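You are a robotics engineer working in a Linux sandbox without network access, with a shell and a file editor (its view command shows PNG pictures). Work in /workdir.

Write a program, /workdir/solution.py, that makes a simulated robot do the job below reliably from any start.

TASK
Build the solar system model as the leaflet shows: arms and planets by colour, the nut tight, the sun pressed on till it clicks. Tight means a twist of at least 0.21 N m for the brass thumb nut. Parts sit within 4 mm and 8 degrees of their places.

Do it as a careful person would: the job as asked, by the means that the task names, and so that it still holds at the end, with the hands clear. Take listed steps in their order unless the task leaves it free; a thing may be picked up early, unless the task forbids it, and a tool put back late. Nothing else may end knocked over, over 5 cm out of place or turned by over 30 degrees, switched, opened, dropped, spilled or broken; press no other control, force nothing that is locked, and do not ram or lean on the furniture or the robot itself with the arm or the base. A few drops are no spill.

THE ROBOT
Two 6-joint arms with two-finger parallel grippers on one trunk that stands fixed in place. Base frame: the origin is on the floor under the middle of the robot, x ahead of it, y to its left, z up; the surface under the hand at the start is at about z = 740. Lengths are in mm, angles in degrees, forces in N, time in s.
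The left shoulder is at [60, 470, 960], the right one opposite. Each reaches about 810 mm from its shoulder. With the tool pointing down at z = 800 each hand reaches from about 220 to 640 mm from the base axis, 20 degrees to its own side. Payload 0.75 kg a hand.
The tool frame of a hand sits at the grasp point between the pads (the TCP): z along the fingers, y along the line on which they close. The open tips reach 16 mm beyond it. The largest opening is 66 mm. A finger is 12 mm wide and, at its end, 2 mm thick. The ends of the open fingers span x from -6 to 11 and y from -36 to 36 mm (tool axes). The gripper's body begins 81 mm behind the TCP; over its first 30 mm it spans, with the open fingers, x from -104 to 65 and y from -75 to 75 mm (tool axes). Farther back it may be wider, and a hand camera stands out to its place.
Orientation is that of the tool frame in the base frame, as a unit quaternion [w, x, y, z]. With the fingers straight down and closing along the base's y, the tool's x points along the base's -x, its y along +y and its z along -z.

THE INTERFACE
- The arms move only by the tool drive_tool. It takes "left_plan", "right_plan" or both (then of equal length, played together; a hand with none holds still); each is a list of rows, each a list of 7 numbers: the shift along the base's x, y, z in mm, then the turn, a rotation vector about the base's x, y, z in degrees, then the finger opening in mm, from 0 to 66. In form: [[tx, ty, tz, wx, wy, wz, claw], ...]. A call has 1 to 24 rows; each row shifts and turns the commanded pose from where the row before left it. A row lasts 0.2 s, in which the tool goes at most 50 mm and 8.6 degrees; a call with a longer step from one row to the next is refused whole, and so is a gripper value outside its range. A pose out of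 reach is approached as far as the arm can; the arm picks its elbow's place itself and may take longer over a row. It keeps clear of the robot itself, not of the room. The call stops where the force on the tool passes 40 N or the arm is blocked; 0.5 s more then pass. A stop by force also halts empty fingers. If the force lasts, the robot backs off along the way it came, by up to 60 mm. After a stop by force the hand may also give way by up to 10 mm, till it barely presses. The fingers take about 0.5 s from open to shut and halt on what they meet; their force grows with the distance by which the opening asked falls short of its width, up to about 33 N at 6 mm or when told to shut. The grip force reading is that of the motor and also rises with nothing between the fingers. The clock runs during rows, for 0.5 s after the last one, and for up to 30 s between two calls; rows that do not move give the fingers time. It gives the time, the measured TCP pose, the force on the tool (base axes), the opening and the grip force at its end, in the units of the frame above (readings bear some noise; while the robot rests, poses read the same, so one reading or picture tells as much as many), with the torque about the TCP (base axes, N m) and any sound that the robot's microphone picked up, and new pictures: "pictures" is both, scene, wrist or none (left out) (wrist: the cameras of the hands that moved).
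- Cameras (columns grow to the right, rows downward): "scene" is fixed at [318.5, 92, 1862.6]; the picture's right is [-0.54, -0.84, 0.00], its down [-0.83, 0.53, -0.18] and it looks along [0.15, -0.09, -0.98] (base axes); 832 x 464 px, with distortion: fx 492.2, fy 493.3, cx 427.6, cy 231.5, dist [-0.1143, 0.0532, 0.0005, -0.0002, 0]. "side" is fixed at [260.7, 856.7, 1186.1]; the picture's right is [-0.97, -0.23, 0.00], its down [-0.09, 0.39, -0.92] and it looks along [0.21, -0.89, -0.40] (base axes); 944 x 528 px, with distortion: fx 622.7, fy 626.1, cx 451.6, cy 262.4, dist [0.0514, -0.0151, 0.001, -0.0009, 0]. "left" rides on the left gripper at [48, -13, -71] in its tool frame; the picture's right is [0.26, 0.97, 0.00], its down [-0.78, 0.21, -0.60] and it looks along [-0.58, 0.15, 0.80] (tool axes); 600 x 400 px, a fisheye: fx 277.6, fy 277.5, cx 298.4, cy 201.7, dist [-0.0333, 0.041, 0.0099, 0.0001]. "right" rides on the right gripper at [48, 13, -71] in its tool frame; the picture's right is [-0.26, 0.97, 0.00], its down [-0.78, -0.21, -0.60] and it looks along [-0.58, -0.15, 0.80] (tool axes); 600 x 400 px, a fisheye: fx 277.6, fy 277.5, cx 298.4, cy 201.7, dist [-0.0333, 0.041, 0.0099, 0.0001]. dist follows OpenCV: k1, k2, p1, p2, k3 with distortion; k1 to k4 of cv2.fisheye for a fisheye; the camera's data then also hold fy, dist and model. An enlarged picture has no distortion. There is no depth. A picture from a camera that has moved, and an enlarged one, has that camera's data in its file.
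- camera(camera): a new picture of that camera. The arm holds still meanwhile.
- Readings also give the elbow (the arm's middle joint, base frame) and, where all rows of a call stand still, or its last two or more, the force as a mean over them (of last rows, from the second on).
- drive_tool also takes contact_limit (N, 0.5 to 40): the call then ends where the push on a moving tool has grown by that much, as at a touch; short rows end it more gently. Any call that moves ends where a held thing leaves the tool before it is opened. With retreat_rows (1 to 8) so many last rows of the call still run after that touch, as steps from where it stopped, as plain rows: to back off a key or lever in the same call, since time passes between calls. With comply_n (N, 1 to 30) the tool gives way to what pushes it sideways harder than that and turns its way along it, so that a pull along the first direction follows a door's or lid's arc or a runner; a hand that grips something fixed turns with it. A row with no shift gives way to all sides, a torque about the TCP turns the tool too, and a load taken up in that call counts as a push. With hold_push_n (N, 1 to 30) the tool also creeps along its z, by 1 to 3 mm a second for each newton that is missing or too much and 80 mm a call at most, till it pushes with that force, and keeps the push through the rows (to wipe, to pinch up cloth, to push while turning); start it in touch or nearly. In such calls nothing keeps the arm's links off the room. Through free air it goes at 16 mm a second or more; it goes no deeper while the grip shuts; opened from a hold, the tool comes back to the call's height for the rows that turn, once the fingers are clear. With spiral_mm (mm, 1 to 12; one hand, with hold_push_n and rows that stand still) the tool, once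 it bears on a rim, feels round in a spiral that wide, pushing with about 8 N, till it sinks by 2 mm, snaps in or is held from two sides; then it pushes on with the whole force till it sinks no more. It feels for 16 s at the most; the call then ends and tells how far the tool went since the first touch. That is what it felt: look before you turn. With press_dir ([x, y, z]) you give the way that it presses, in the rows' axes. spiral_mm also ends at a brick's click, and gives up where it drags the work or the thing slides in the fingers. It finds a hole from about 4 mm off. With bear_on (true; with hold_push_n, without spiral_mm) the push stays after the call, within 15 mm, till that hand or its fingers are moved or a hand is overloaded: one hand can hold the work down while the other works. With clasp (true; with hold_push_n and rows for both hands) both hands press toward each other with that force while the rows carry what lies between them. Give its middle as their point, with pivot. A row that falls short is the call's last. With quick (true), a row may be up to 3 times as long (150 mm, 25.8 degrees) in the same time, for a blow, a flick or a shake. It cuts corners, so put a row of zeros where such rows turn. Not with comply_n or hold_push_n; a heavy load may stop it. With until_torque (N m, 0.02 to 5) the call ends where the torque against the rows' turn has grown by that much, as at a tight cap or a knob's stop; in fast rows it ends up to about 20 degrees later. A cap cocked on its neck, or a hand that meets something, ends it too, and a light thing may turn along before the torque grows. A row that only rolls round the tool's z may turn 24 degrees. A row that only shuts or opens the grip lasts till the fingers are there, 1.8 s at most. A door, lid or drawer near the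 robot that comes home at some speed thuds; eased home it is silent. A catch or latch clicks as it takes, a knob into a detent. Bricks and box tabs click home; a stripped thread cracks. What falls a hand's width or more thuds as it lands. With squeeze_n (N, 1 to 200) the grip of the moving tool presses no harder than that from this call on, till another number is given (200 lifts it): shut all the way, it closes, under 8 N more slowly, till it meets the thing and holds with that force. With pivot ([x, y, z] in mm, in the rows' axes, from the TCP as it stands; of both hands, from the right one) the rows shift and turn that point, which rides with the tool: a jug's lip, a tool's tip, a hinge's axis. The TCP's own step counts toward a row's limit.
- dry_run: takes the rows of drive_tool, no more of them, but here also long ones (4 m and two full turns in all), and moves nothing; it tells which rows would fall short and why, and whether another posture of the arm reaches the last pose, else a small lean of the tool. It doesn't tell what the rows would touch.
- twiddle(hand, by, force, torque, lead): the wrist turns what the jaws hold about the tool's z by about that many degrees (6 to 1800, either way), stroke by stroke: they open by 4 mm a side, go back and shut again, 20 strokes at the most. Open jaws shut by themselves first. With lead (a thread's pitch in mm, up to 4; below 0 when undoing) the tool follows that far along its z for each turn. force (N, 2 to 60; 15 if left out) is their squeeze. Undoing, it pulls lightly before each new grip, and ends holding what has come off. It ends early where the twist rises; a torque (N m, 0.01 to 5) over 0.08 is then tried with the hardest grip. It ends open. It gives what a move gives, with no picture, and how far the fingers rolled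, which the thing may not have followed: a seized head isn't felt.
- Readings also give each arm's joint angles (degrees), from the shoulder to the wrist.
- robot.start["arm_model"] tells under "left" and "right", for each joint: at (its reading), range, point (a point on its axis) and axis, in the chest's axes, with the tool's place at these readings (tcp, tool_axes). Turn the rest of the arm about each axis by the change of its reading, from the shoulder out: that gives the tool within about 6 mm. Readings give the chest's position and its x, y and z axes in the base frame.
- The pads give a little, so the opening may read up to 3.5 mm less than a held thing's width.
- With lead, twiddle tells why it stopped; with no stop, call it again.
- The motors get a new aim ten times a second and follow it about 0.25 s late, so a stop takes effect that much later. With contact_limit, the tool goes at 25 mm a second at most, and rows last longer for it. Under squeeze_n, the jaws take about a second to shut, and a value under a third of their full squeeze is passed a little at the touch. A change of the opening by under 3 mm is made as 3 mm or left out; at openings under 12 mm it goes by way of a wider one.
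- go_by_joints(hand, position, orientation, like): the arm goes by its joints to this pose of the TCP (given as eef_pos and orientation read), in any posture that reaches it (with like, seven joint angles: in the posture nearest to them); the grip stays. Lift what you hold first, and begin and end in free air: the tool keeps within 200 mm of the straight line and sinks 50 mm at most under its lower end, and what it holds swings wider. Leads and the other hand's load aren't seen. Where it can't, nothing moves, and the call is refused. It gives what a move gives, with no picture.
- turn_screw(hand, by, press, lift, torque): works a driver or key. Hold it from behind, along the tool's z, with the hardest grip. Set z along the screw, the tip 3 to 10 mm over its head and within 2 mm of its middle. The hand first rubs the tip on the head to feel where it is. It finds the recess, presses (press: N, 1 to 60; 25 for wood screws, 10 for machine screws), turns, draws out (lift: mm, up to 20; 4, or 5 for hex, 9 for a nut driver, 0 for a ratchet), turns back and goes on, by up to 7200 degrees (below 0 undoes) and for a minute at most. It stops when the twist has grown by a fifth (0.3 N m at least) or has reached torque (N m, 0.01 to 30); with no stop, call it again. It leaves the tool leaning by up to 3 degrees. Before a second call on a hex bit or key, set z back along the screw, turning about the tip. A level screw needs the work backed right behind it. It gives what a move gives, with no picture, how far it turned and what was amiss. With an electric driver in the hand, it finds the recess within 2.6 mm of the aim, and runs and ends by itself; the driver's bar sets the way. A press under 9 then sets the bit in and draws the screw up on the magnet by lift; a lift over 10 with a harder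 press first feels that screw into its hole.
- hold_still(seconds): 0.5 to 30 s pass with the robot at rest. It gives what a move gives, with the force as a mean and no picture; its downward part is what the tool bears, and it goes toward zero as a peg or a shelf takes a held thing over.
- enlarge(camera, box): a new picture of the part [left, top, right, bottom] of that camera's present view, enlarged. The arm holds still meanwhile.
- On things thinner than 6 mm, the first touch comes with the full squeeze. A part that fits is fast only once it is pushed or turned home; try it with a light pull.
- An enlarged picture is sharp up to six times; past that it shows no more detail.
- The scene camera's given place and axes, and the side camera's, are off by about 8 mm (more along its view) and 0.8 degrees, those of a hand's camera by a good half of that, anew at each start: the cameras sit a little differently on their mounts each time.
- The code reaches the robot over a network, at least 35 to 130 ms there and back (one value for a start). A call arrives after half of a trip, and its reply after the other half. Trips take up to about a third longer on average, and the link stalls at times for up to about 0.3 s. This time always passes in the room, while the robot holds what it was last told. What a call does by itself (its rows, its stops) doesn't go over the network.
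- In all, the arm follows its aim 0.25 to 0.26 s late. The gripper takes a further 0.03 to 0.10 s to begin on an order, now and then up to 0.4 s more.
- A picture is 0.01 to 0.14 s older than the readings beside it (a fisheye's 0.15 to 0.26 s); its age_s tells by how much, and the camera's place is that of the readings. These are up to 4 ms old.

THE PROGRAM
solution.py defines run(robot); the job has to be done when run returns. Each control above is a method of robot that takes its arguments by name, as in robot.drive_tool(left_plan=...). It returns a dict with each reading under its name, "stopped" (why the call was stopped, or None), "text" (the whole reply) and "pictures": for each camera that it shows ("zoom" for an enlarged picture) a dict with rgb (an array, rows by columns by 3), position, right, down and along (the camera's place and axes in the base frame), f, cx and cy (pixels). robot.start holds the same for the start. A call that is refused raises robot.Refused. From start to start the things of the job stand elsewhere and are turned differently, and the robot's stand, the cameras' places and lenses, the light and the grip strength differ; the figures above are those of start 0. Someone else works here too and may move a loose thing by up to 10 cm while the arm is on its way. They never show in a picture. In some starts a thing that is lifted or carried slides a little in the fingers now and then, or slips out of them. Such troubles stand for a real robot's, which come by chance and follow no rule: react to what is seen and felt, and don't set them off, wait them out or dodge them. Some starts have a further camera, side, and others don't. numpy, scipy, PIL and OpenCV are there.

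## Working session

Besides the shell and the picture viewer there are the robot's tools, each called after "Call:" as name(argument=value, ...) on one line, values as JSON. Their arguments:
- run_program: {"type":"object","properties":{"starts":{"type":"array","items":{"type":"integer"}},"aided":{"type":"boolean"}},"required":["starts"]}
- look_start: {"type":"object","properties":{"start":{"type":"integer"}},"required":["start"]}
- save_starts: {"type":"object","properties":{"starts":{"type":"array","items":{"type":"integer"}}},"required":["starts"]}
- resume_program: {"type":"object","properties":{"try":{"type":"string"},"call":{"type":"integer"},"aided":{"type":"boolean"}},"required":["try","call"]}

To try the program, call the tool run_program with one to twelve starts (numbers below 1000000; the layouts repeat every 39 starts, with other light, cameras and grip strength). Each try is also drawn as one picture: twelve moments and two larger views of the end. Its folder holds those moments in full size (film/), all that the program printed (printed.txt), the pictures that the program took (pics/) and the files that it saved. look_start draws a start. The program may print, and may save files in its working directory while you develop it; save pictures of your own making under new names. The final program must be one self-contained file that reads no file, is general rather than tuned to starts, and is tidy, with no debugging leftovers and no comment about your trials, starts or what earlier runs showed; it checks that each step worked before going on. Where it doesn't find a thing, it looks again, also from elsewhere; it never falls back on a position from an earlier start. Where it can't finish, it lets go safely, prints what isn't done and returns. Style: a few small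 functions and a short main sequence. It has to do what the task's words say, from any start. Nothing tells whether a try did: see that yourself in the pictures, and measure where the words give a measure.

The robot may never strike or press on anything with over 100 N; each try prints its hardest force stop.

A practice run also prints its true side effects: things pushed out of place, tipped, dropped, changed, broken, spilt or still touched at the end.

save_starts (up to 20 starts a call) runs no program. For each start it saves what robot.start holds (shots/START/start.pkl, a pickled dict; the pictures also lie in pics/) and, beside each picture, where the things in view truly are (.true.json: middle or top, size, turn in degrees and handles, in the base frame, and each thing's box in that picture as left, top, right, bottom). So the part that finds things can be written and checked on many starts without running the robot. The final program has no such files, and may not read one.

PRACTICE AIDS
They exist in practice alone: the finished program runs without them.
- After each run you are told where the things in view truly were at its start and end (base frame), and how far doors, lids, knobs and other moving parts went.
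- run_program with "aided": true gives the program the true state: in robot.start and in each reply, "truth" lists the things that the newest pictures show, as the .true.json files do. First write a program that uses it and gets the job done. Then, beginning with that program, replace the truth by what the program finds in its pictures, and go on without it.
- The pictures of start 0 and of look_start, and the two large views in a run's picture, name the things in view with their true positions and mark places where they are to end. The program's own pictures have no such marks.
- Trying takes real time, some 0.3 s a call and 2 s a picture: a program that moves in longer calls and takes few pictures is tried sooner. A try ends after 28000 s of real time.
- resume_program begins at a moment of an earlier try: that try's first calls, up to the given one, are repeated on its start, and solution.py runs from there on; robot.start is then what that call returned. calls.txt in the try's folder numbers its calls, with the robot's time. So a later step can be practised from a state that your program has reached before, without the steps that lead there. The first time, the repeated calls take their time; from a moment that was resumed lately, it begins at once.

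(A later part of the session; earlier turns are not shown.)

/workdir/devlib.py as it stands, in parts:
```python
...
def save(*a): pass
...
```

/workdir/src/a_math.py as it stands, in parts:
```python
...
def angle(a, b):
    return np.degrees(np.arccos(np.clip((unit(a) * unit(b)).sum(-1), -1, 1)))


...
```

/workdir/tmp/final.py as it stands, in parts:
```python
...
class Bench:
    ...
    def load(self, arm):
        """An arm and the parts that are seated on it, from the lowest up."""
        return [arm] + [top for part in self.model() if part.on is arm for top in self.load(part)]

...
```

```bash
cd /workdir; cat > tmp/endmont.py <<'E'
import glob,os,json,sys,numpy as np
from PIL import Image,ImageDraw
run=sys.argv[1]; starts=sys.argv[3:]
tiles=[]
for s in starts:
    fs=sorted(glob.glob(f'runs/{run}_start{s}/pics/*_zoom.png'),key=lambda f:int(os.path.basename(f).split('_')[0]))
    c=[]
    for f in fs[::-1]:
        j=json.load(open(f[:-4]+'.json'))
        if j['position'][2]>1700: c.append((f,j))
        if len(c)==7: break
    best=None
    for f,j in c:
        d=np.array([370,-55,800.])-j['position']
        z=d@j['along']; u=j['cx']+j['f']*(d@j['right'])/z; v=j['cy']+j['f']*(d@j['down'])/z
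        m=min(u,832-u,v,461-v)
        if best is None or m>best[0]: best=(m,f,u,v)
    m,f,u,v=best
    im=Image.open(f).convert('RGB').crop((int(u-250),0,int(u+250),461))
    im=im.resize((650,600),Image.LANCZOS)
    ImageDraw.Draw(im).text((4,4),s+' '+os.path.basename(f),fill=(255,255,0))
    tiles.append(im)
W=3; H=(len(tiles)+2)//3
out=Image.new('RGB',(650*W,600*H))
for i,t in enumerate(tiles): out.paste(t,(650*(i%W),600*(i//W)))
out.save(sys.argv[2])
E
python3 tmp/endmont.py 050 tmp/end_a.png 1001 1005 1009 1013 1017 1021; python3 tmp/endmont.py 050 tmp/end_b.png 1025 1029 1033 1037
```

```text
(no output)
```

View /workdir/tmp/end_a.png

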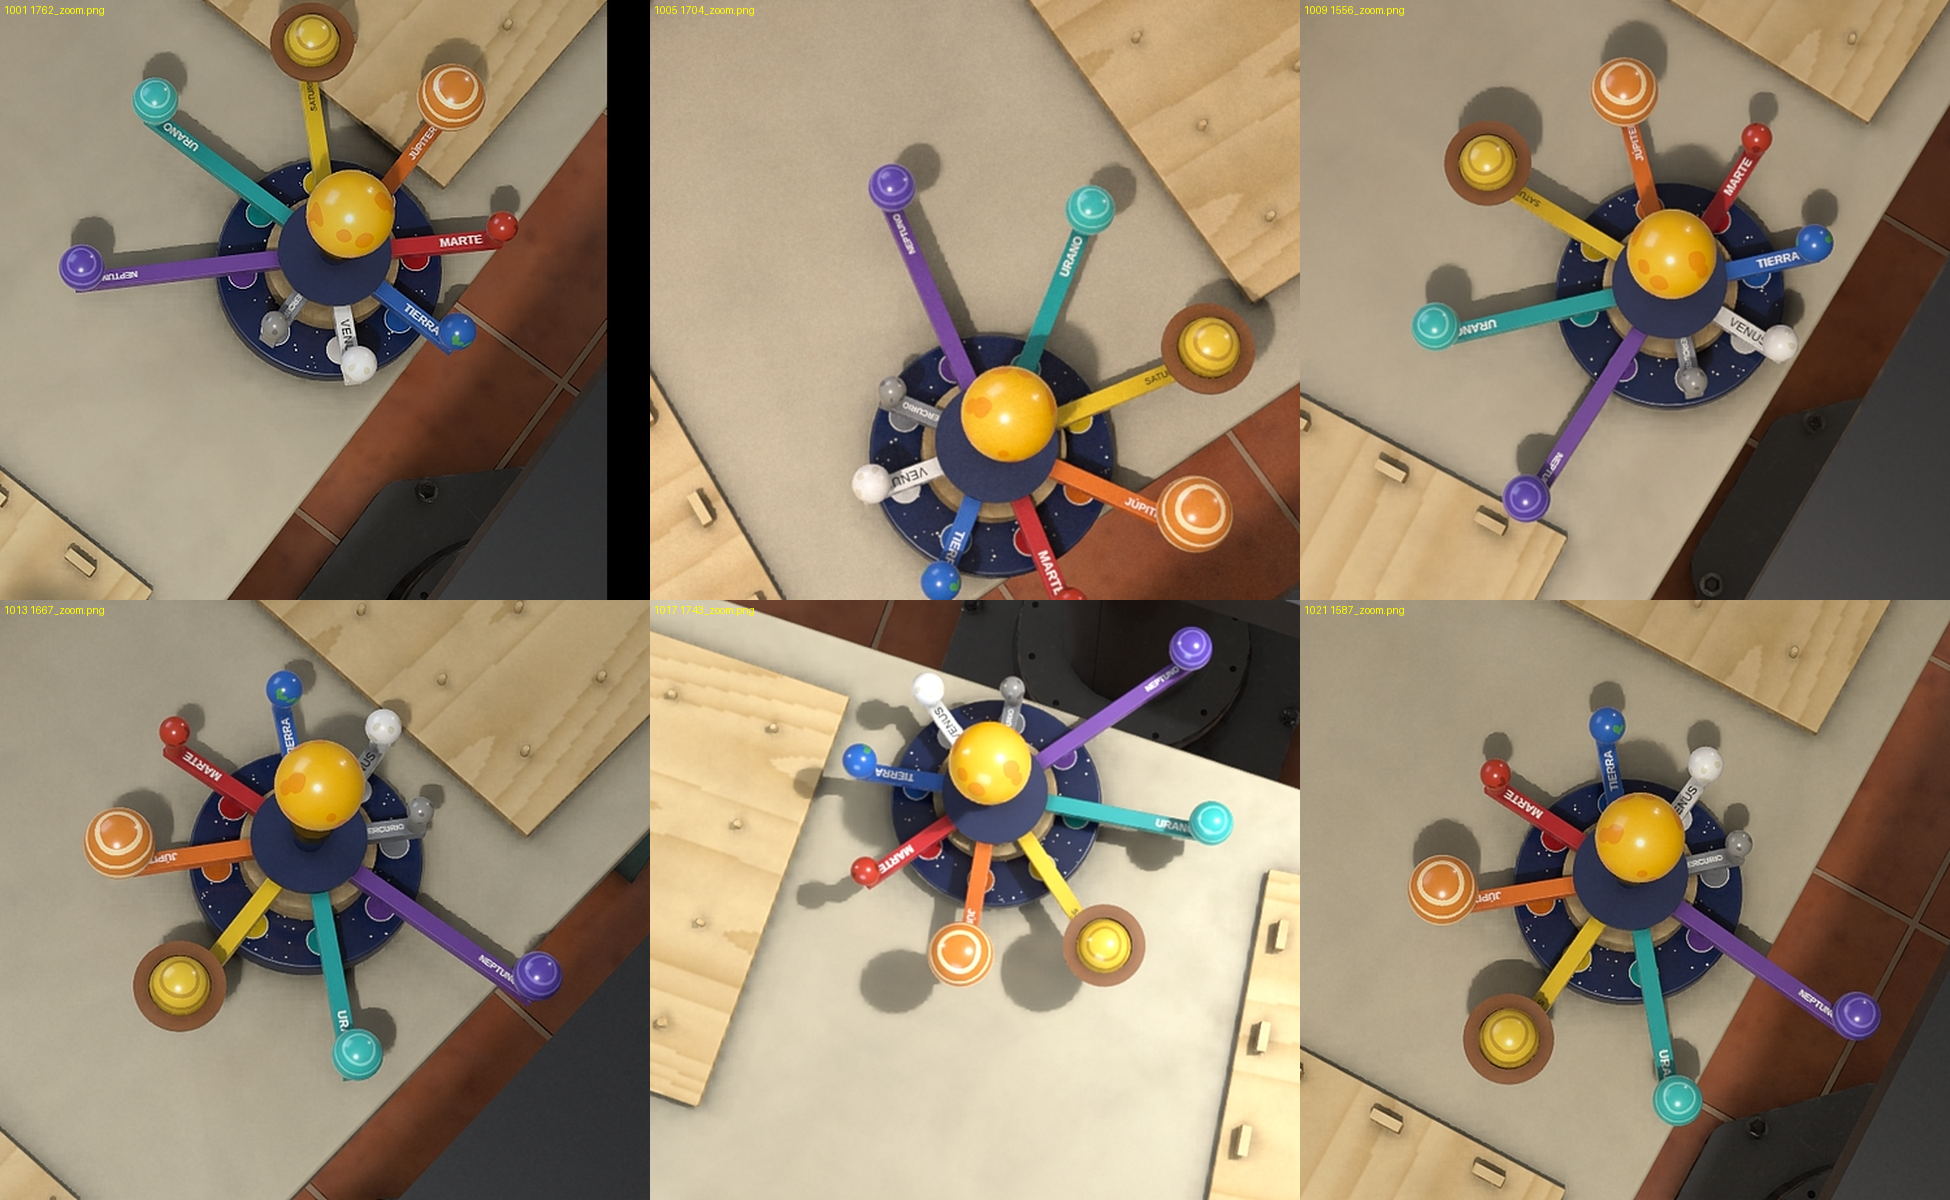

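View /workdir/tmp/end_b.png

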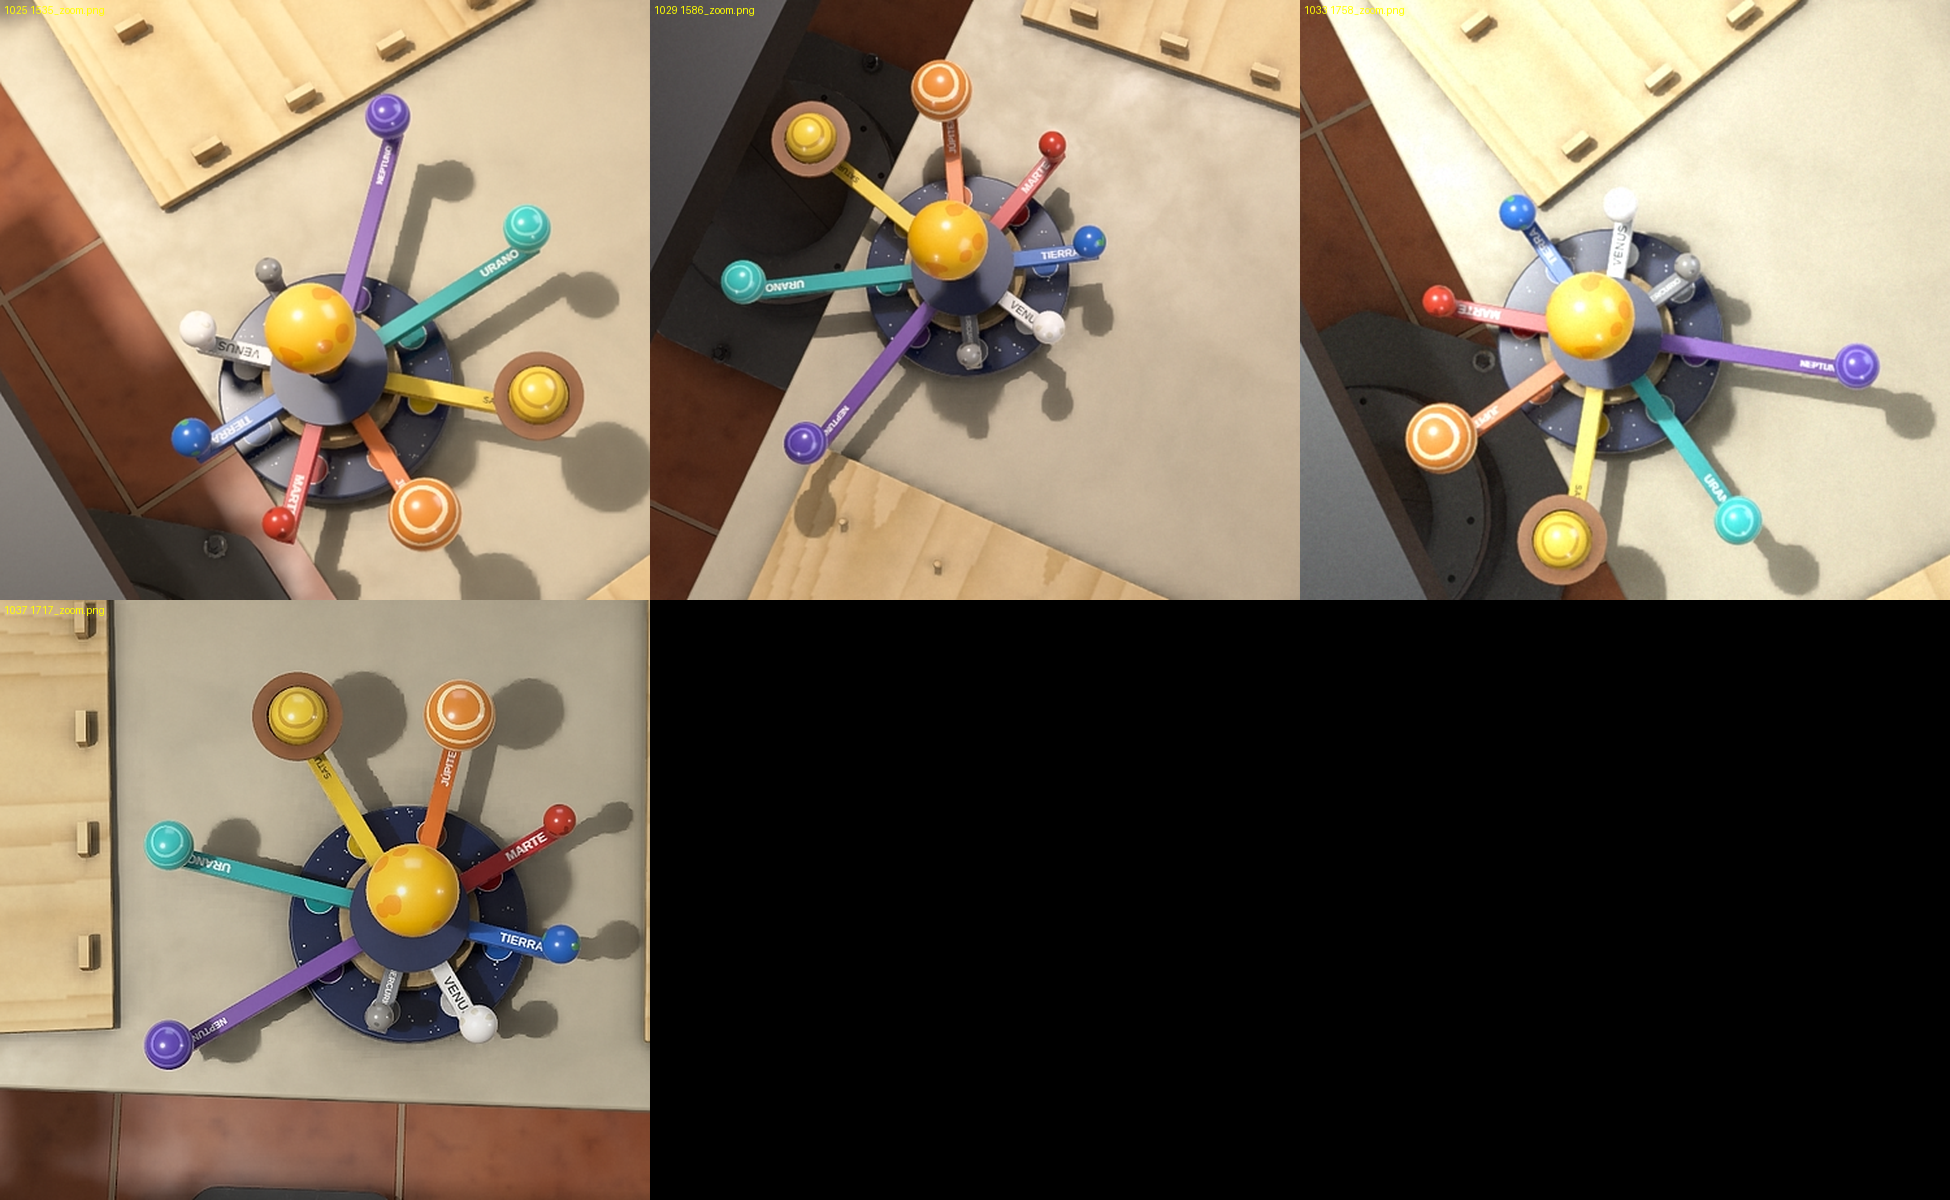

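```bash
cd /workdir; python3 - <<'E'
from PIL import Image,ImageDraw
import glob
S=(1001,1005,1009,1013,1017,1021,1025,1029,1033,1037)
out=Image.new('RGB',(640*3,400*4))
for i,s in enumerate(S):
    im=Image.open(glob.glob(f'runs/050_start{s}/film/11_*.png')[0]).convert('RGB')
    ImageDraw.Draw(im).text((60,4),str(s),fill=(255,255,0))
    out.paste(im,(640*(i%3),400*(i//3)))
out.save('tmp/end_c.png')
E
grep -n "def click_sun" -A42 solution.py; grep -n "def tighten" -A60 solution.py; grep -n "open(\|np.load\|pickle\|imread\|imwrite\|\.save(\|truth" solution.py; for s in 1001 1005 1009 1013 1017 1021 1025 1029 1033 1037; do cmp runs/050_start$s/solution.py solution.py; done; python3 -m py_compile solution.py && echo compiled
```

```text
2392:def click_sun(bench):
2393-    """Presses the sun until it clicks, unless it did so as it was put on, and sees that it is down all the way."""
2394-    sun = bench.parts['sun']
2395-    clicked, bench.clicked = bench.clicked or press(bench, sun, (8, 14, 20, 26, 30)), False
2396-    if seen_rise(bench, sun) > 2 + 2 * clicked:
2397-        raise Trouble('the sun does not click home')
2398-    sun.fast = True
2399-
2400-
2401-# ---------------------------------------------------------------- the job
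2402-ORDER = ['mars', 'earth', 'venus', 'mercury', 'neptune', 'uranus', 'saturn', 'jupiter']  # as in the leaflet
2403-
2404-
2405-def back_off(hand):
2406-    """Gets a hand up and out of whatever it was doing."""
2407-    if hand.held is hand.bench.base:
2408-        let_go(hand, 11)
2409-    if hand.held:
2410-        hand.line_to(above_clutter(hand, hand.T, Z), within=8, tries=2, mm=12)
2411-    elif hand.T[2, 3] < CLUTTER + 100 or hand.other.held:
2412-        hand.set_opening(max(hand.opening, hand.reads('finger_gap') + 14 * (hand.opening == 0)))
2413-        withdraw(hand)
2414-
2415-
2416-def recover(bench, kept):
2417-    """Gets the hands clear, makes out where the base is and lays down any held part that is not among those to be kept."""
2418-    for hand in sorted(bench.hands, key=lambda hand: bool(hand.held)):
2419-        back_off(hand)
2420-    for hand in bench.hands * 2 * any(hand.held for hand in bench.hands):
2421-        with contextlib.suppress(Trouble):
2422-            park(hand)
2423-    if bench.site is not None:
2424-        locate_base(bench)
2425-    for hand in bench.hands:
2426-        if hand.held and hand.held not in kept:
2427-            set_down(hand)
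2428-
2429-
2430-def persist(step, bench, *arguments):
2431-    """Does a step, and after any trouble recovers and tries it again; every third time it begins afresh, with empty hands."""
2432-    bench.hands[0].failures, bench.hands[1].failures = [], []
2433-    for attempt in range(10):
2434-        bench.snags, kept = (bench.snags, arguments) if attempt % 3 else ([], ())
2358:def tighten(bench):
2359-    """Tightens the nut while the other hand keeps the base from turning, and sees that the nut is down on the disc."""
2360-    nut = bench.parts['nut']
2361-    hold, steady, (first, length) = nut_holds(bench)
2362-    park(steady.hand)
2363-    approach(hold)
2364-    wind_back(hold.hand, nut, first)
2365-    approach(steady)
2366-    grip(steady.hand, 8, 15, 'arm')
2367-    screw_down(hold.hand, nut, first, length)
2368-    for each in (hold, steady):
2369-        each.hand.set_opening(each.opening)
2370-    for each in (steady, hold):
2371-        withdraw(each.hand)
2372-    park(steady.hand)
2373-    if seen_rise(bench, nut) > 2:
2374-        raise Trouble('the nut has stuck above the disc')
2375-    nut.fast = True
2376-
2377-
2378-def seen_rise(bench, part):
2379-    """How high over its seat a part that is on the post is seen to stand."""
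2380-    locate_base(bench)
2381-    hand, views = bench.free_hand(part.centre), []
2382-    for _ in range(2):
2383-        views.append(look(hand, part, views))
2384-    on, views = sight_support(bench, part, views)
2385-    T, score, _ = sight_seated(views, part, on)
2386-    if score < .08:
2387-        raise Trouble(f'the {part.name} is not to be seen on the post')
2388-    part.put(part.on.T @ inv(on) @ T, part.on)
2389-    return part.rise(part.goal)
2390-
2391-
2392-def click_sun(bench):
2393-    """Presses the sun until it clicks, unless it did so as it was put on, and sees that it is down all the way."""
2394-    sun = bench.parts['sun']
2395-    clicked, bench.clicked = bench.clicked or press(bench, sun, (8, 14, 20, 26, 30)), False
2396-    if seen_rise(bench, sun) > 2 + 2 * clicked:
2397-        raise Trouble('the sun does not click home')
2398-    sun.fast = True
2399-
2400-
2401-# ---------------------------------------------------------------- the job
2402-ORDER = ['mars', 'earth', 'venus', 'mercury', 'neptune', 'uranus', 'saturn', 'jupiter']  # as in the leaflet
2403-
2404-
2405-def back_off(hand):
2406-    """Gets a hand up and out of whatever it was doing."""
2407-    if hand.held is hand.bench.base:
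2408-        let_go(hand, 11)
2409-    if hand.held:
2410-        hand.line_to(above_clutter(hand, hand.T, Z), within=8, tries=2, mm=12)
2411-    elif hand.T[2, 3] < CLUTTER + 100 or hand.other.held:
2412-        hand.set_opening(max(hand.opening, hand.reads('finger_gap') + 14 * (hand.opening == 0)))
2413-        withdraw(hand)
2414-
2415-
2416-def recover(bench, kept):
2417-    """Gets the hands clear, makes out where the base is and lays down any held part that is not among those to be kept."""
2418-    for hand in sorted(bench.hands, key=lambda hand: bool(hand.held)):
compiled
```

View /workdir/tmp/end_c.png

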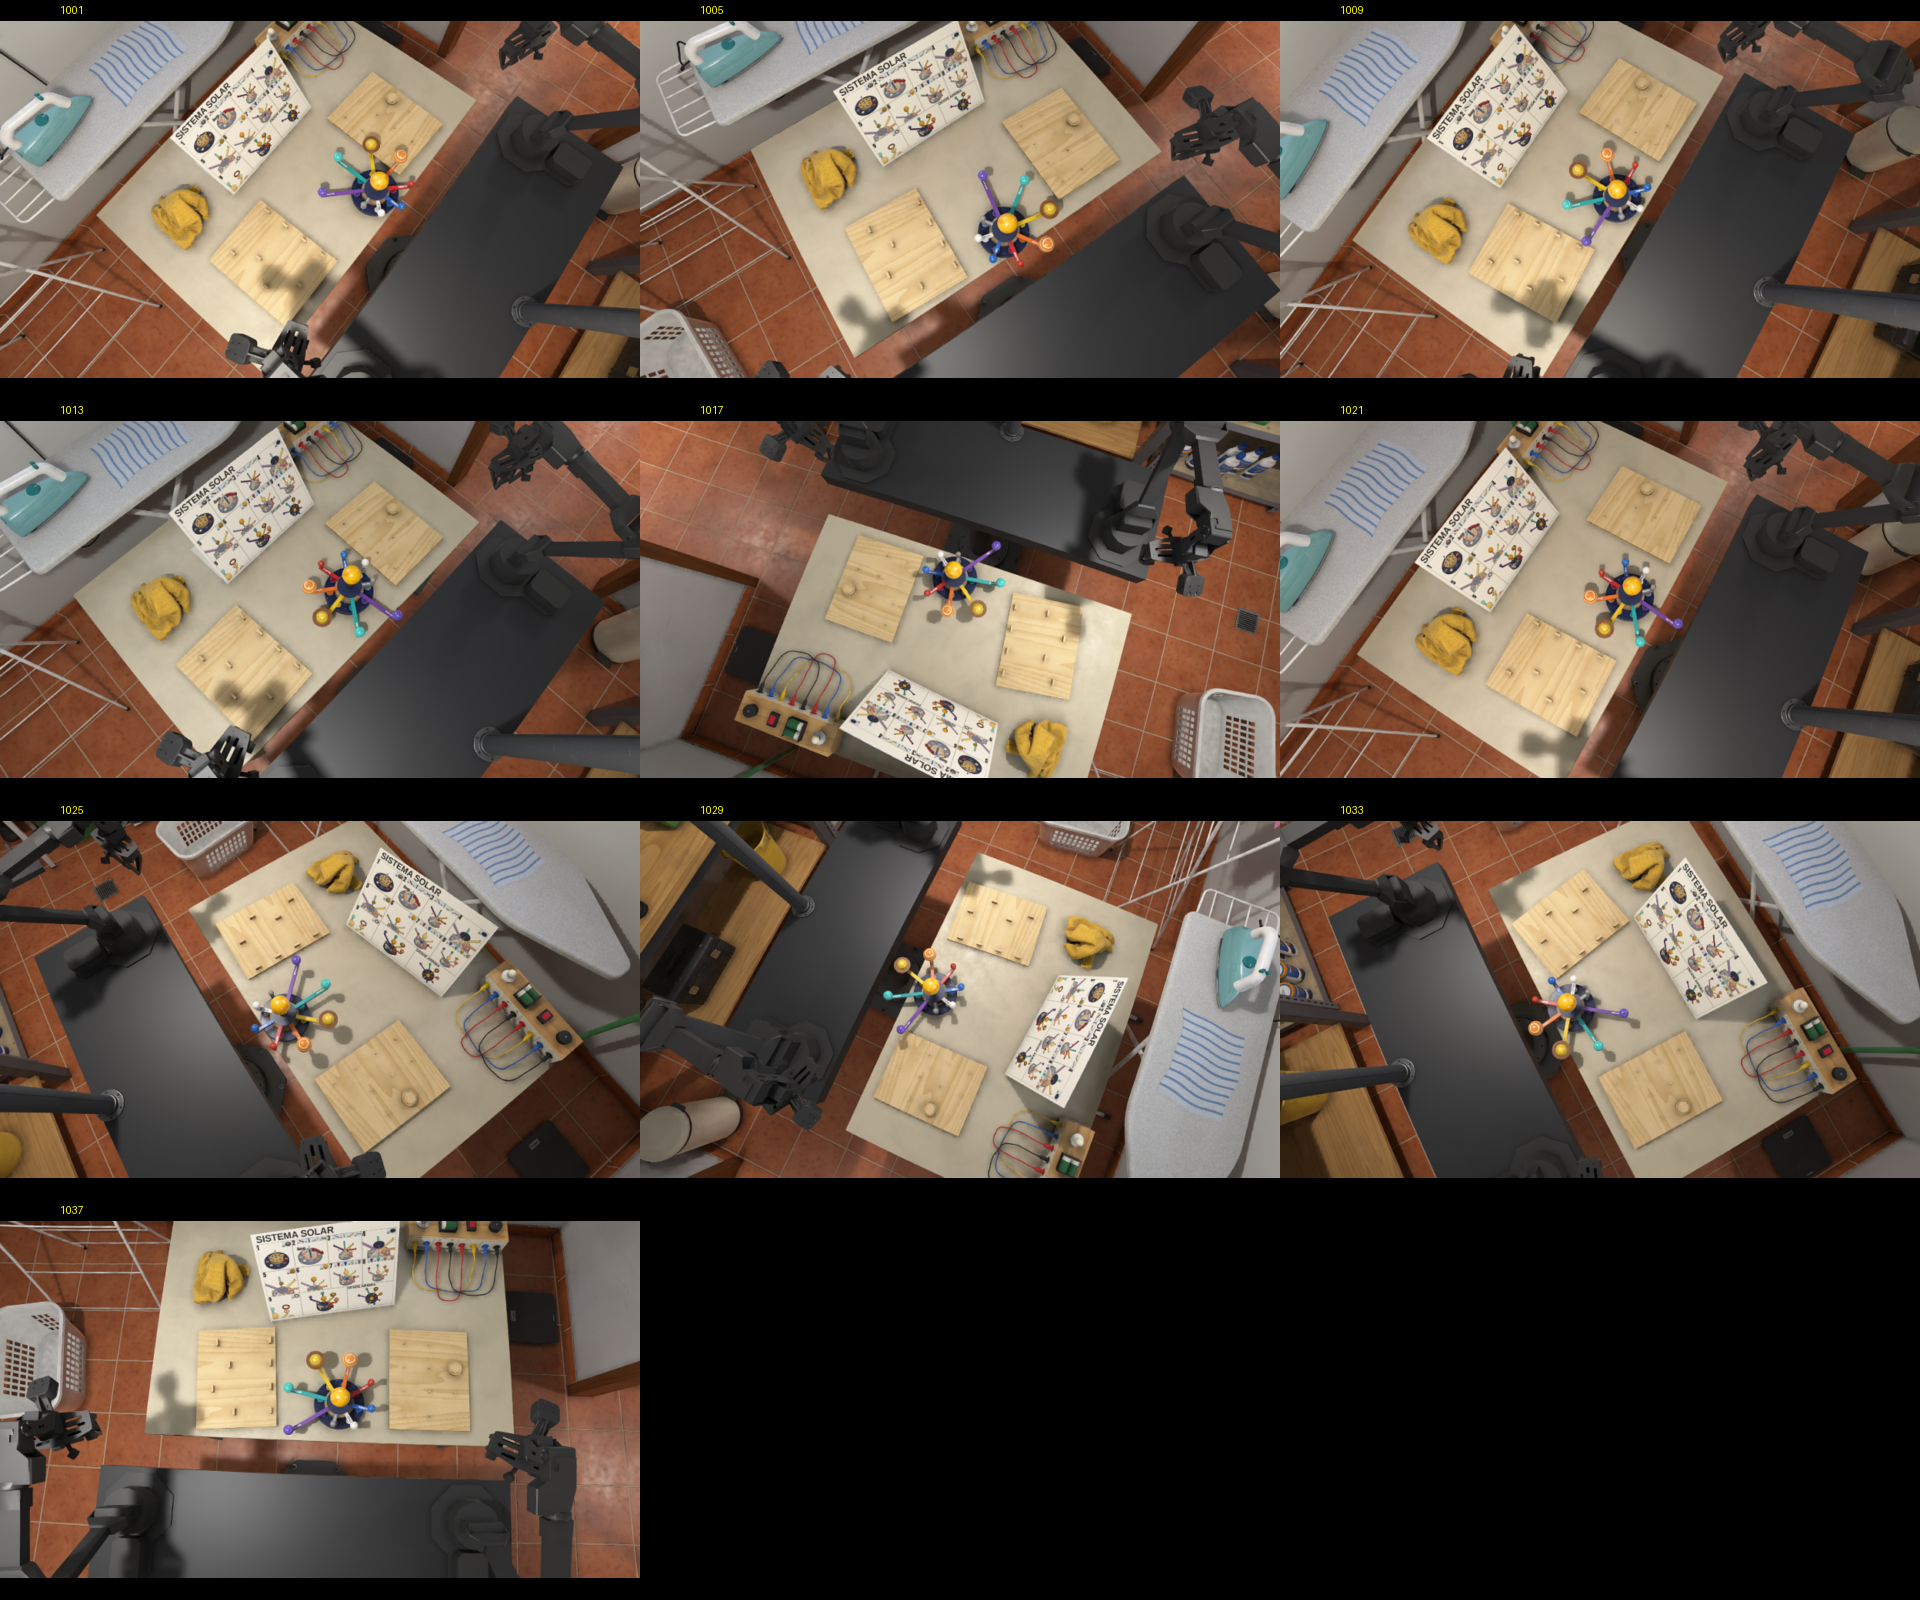

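```bash
cd /workdir; python3 - <<'E'
from PIL import Image,ImageDraw
import numpy as np
S=(1001,1005,1009,1013,1017,1021,1025,1029,1033,1037)
T=[]
for s in S:
    im=Image.open(f'runs/050_start{s}/film.png').convert('RGB').crop((0,600,640,1000))
    a=np.array(im).astype(int)
    m=(a[...,0]>235)&(a[...,1]<30)&(a[...,2]>235)
    y,x=np.nonzero(m); cx,cy=int(np.median(x)),int(np.median(y))
    t=im.crop((cx-235,cy-90,cx+235,cy+90)).resize((940,360),Image.LANCZOS)
    ImageDraw.Draw(t).text((4,4),str(s),fill=(255,255,255))
    T.append(t)
for k,n in ((0,6),(6,4)):
    out=Image.new('RGB',(1880,360*(n//2)))
    for i,t in enumerate(T[k:k+n]): out.paste(t,(940*(i%2),360*(i//2)))
    out.save(f'tmp/lab_{k}.png')
E
grep -n "^def press" -A32 solution.py; grep -n "clicked" solution.py
```

```text
2047:def press(bench, part, forces):
2048-    """Presses a part down with the fingertips, with one force after the other until it clicks. Returns whether it did."""
2049-    (level, gap), bench.clicked = part.crown, False
2050-    point = (level + part.offset(part.goal)[2] + 4) * Z
2051-    hold = cheapest(hold_from_above(hand, part, point, [2.75, 0, 16], gap, 30) for hand in bench.hands)
2052-    if hold.T is None:
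2053-        raise Trouble(f'no hand gets at the {part.name} from above')
2054-    hand = hold.hand
2055-    park(hand.other)
2056-    approach(hold)
2057-    for force in forces:
2058-        if not bench.clicked:
2059-            hand.push(force, 2)
2060-    hand.line_to(pose(15 * Z) @ hand.T, tries=1, mm=6)
2061-    withdraw(hand)
2062-    return bench.clicked
2063-
2064-
2065-def lying_over(bench, part):
2066-    """The loose parts that would be lifted along with this one."""
2067-    way = np.vstack([at(part.T, part.skin) + lift * Z for lift in (10, 18, 26)])
2068-    return [other for other in bench.loose() if other is not part and distances(placed(other.solids, other.T), way).min() < -2]
2069-
2070-
2071-def fetch(bench, part, views):
2072-    """Picks a loose part up so that it can be seated; if no hand can, it is first laid where both get at it."""
2073-    for other in lying_over(bench, part):
2074-        clear_away(bench, other)
2075-        views = locate(bench, part)
2076-    hold = plan(bench, part)
2077-    if hold is None:
2078-        clear_away(bench, part, bench.hands)
2079-        raise Trouble(f'no hand can bring the {part.name} to its place')
1159:        self.snags, self.clicked = [], False
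1168:        self.clicked |= any('heard' in line and ('click' in line or 'snap' in line) for line in reply['text'].splitlines())
1791:    hand.held, part.grasp, hand.bench.clicked = part, grasp, False
2049:    (level, gap), bench.clicked = part.crown, False
2058:        if not bench.clicked:
2062:    return bench.clicked
2395:    clicked, bench.clicked = bench.clicked or press(bench, sun, (8, 14, 20, 26, 30)), False
2396:    if seen_rise(bench, sun) > 2 + 2 * clicked:
```

View /workdir/tmp/lab_0.png

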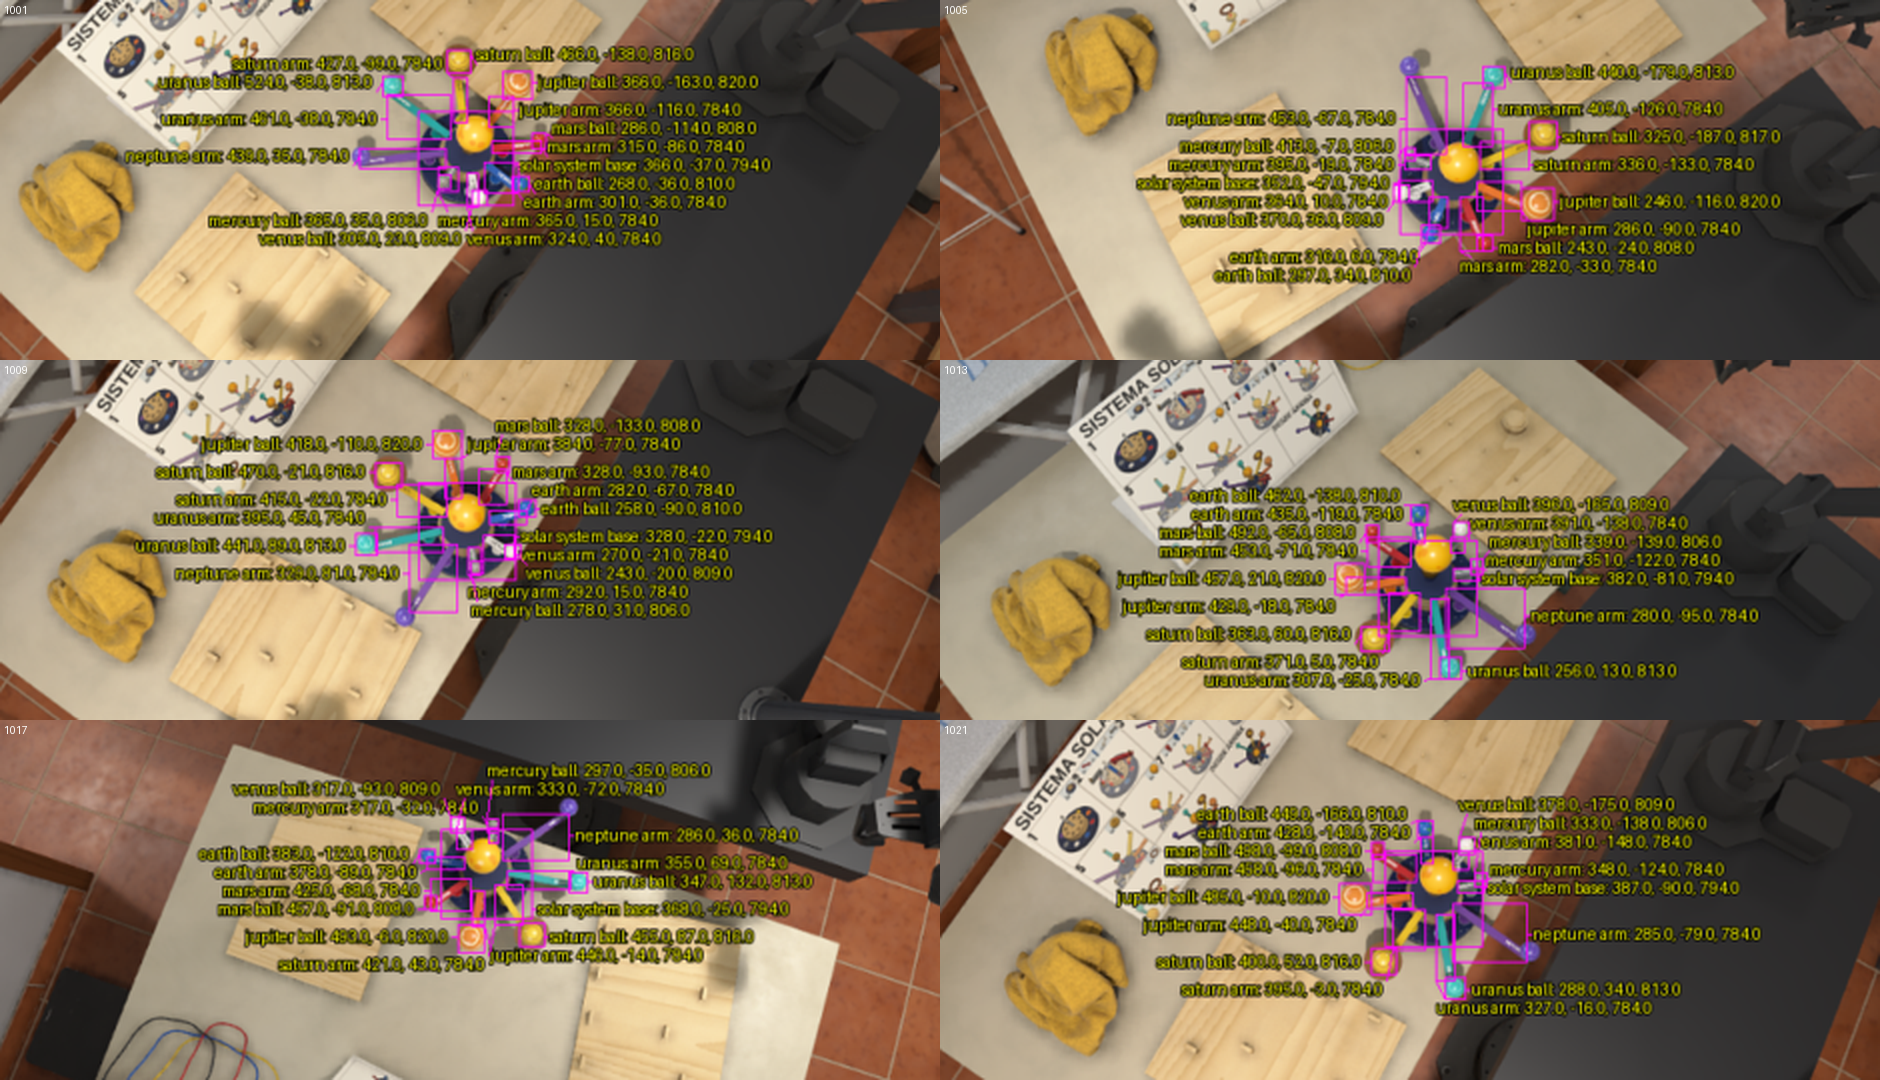

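View /workdir/tmp/lab_6.png

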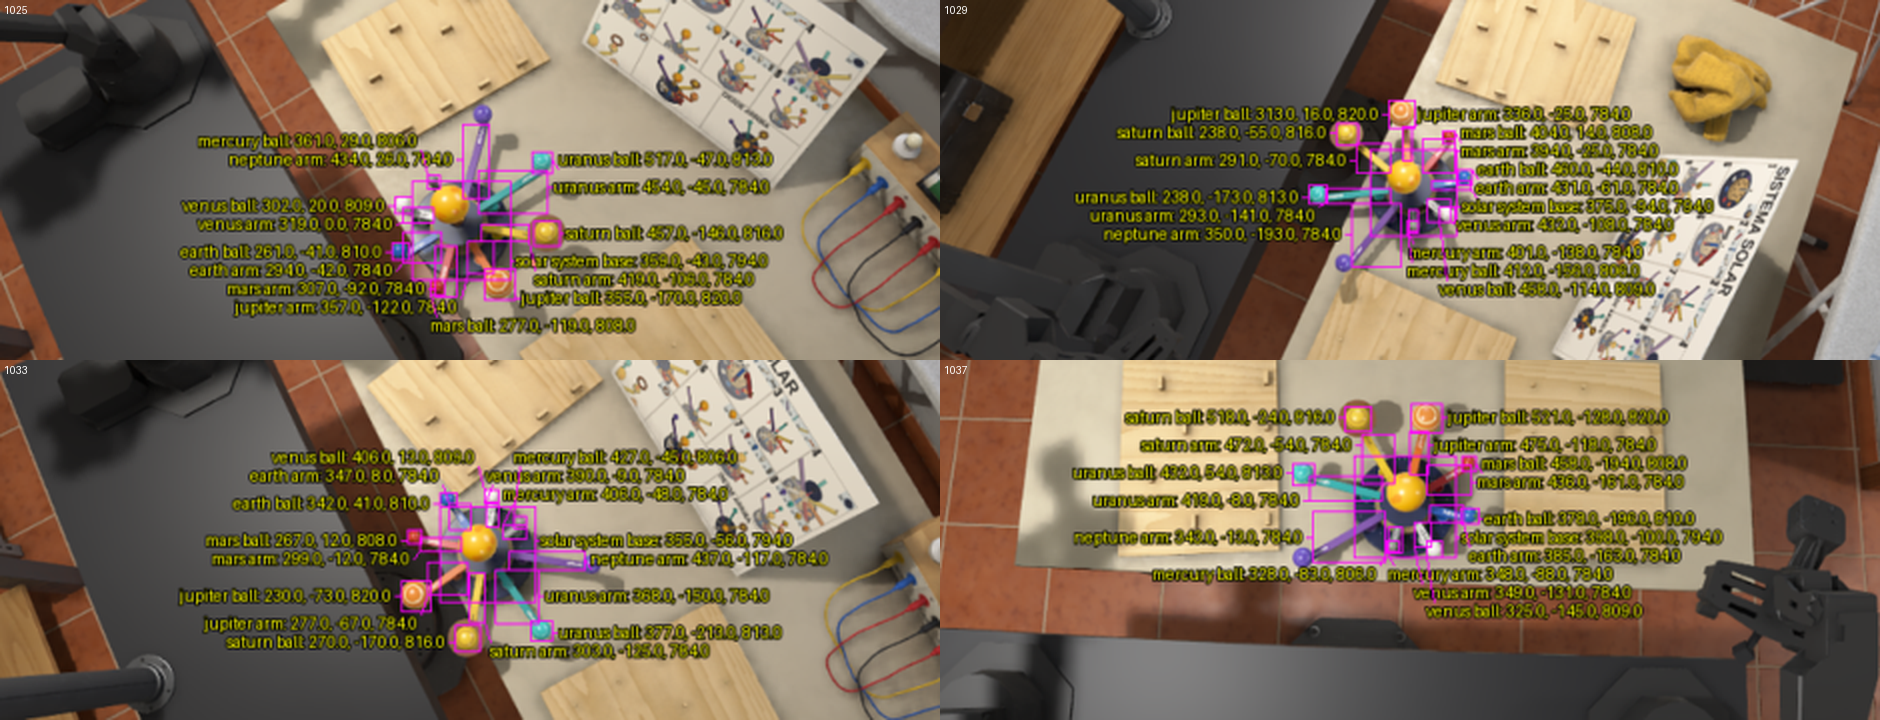

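```bash
cd /workdir; cat > tmp/fin50.py <<'E'
import numpy as np
# base; arms mercury..neptune; balls mercury..uranus
D={
1001:[(366,-37),(365,15),(324,4),(301,-36),(315,-86),(366,-116),(427,-99),(461,-38),(439,35),(365,35),(305,23),(268,-36),(286,-114),(366,-163),(466,-138),(524,-38)],
1005:[(352,-47),(396,-18),(364,10),(316,6),(282,-33),(286,-90),(336,-133),(405,-126),(453,-67),(413,-7),(370,36),(297,34),(243,-24),(246,-116),(325,-187),(440,-179)],
1009:[(328,-22),(292,15),(270,-21),(282,-67),(328,-93),(384,-77),(415,-22),(396,45),(329,81),(278,31),(243,-20),(258,-90),(328,-133),(418,-110),(470,-21),(441,89)],
1013:[(382,-81),(351,-122),(391,-138),(435,-119),(453,-71),(429,-18),(371,5),(307,-25),(280,-95),(339,-139),(396,-165),(462,-138),(492,-65),(457,21),(363,60),(256,13)],
1017:[(368,-25),(317,-32),(333,-72),(378,-89),(425,-68),(446,-14),(421,43),(355,69),(286,36),(297,-35),(317,-93),(383,-122),(457,-91),(493,-6),(455,87),(347,132)],
1021:[(387,-90),(348,-124),(381,-148),(428,-140),(458,-96),(448,-40),(395,-3),(327,-16),(285,-79),(333,-138),(378,-175),(449,-166),(498,-99),(485,-10),(400,52),(288,34)],
1025:[(359,-43),(np.nan,np.nan),(319,0),(294,-42),(307,-92),(357,-122),(419,-106),(454,-45),(434,26),(361,29),(302,20),(261,-41),(277,-119),(355,-170),(457,-146),(517,-47)],
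1029:[(375,-94),(401,-138),(432,-108),(431,-61),(394,-25),(336,-25),(291,-70),(293,-141),(350,-193),(412,-156),(458,-114),(460,-44),(404,14),(313,16),(238,-55),(238,-173)],
1033:[(355,-56),(406,-48),(390,-9),(347,8),(299,-12),(277,-67),(303,-125),(368,-150),(437,-117),(427,-45),(406,13),(342,41),(267,12),(230,-73),(270,-170),(377,-213)],
1037:[(398,-100),(348,-88),(349,-131),(385,-163),(436,-161),(475,-118),(472,-54),(419,-8),(343,-13),(328,-83),(325,-145),(378,-196),(458,-194),(521,-128),(518,-24),(432,54)]}
R=np.array([72,85,98,111,126,142,158,174.]); rad=np.r_[(R+31)/2,R[:7]]; k=np.r_[np.arange(8),np.arange(7)]
for s,d in D.items():
    P=np.array(d,float); z=(P[1:]-P[0])@[1,1j]; ideal=rad*np.exp(1j*np.radians(45*k)); ok=~np.isnan(z)
    rot=np.sum(z[ok]*ideal[ok].conj()); rot/=abs(rot)
    e=abs(z-ideal*rot)
    ang=np.degrees(np.angle((z[8:]-z[:7])/(ideal[:7]*rot)))
    print(s,'worst offset %.1f mm'%np.nanmax(e),'worst arm turn %.1f deg'%np.nanmax(abs(ang)))
E
python3 tmp/fin50.py
```

```text
1001 worst offset 1.5 mm worst arm turn 0.7 deg
1005 worst offset 1.6 mm worst arm turn 1.6 deg
1009 worst offset 2.0 mm worst arm turn 3.6 deg
1013 worst offset 2.1 mm worst arm turn 2.2 deg
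1017 worst offset 2.0 mm worst arm turn 1.7 deg
1021 worst offset 2.8 mm worst arm turn 3.6 deg
1025 worst offset 1.8 mm worst arm turn 3.0 deg
1029 worst offset 2.3 mm worst arm turn 2.1 deg
1033 worst offset 1.4 mm worst arm turn 1.0 deg
1037 worst offset 1.6 mm worst arm turn 2.0 deg
```

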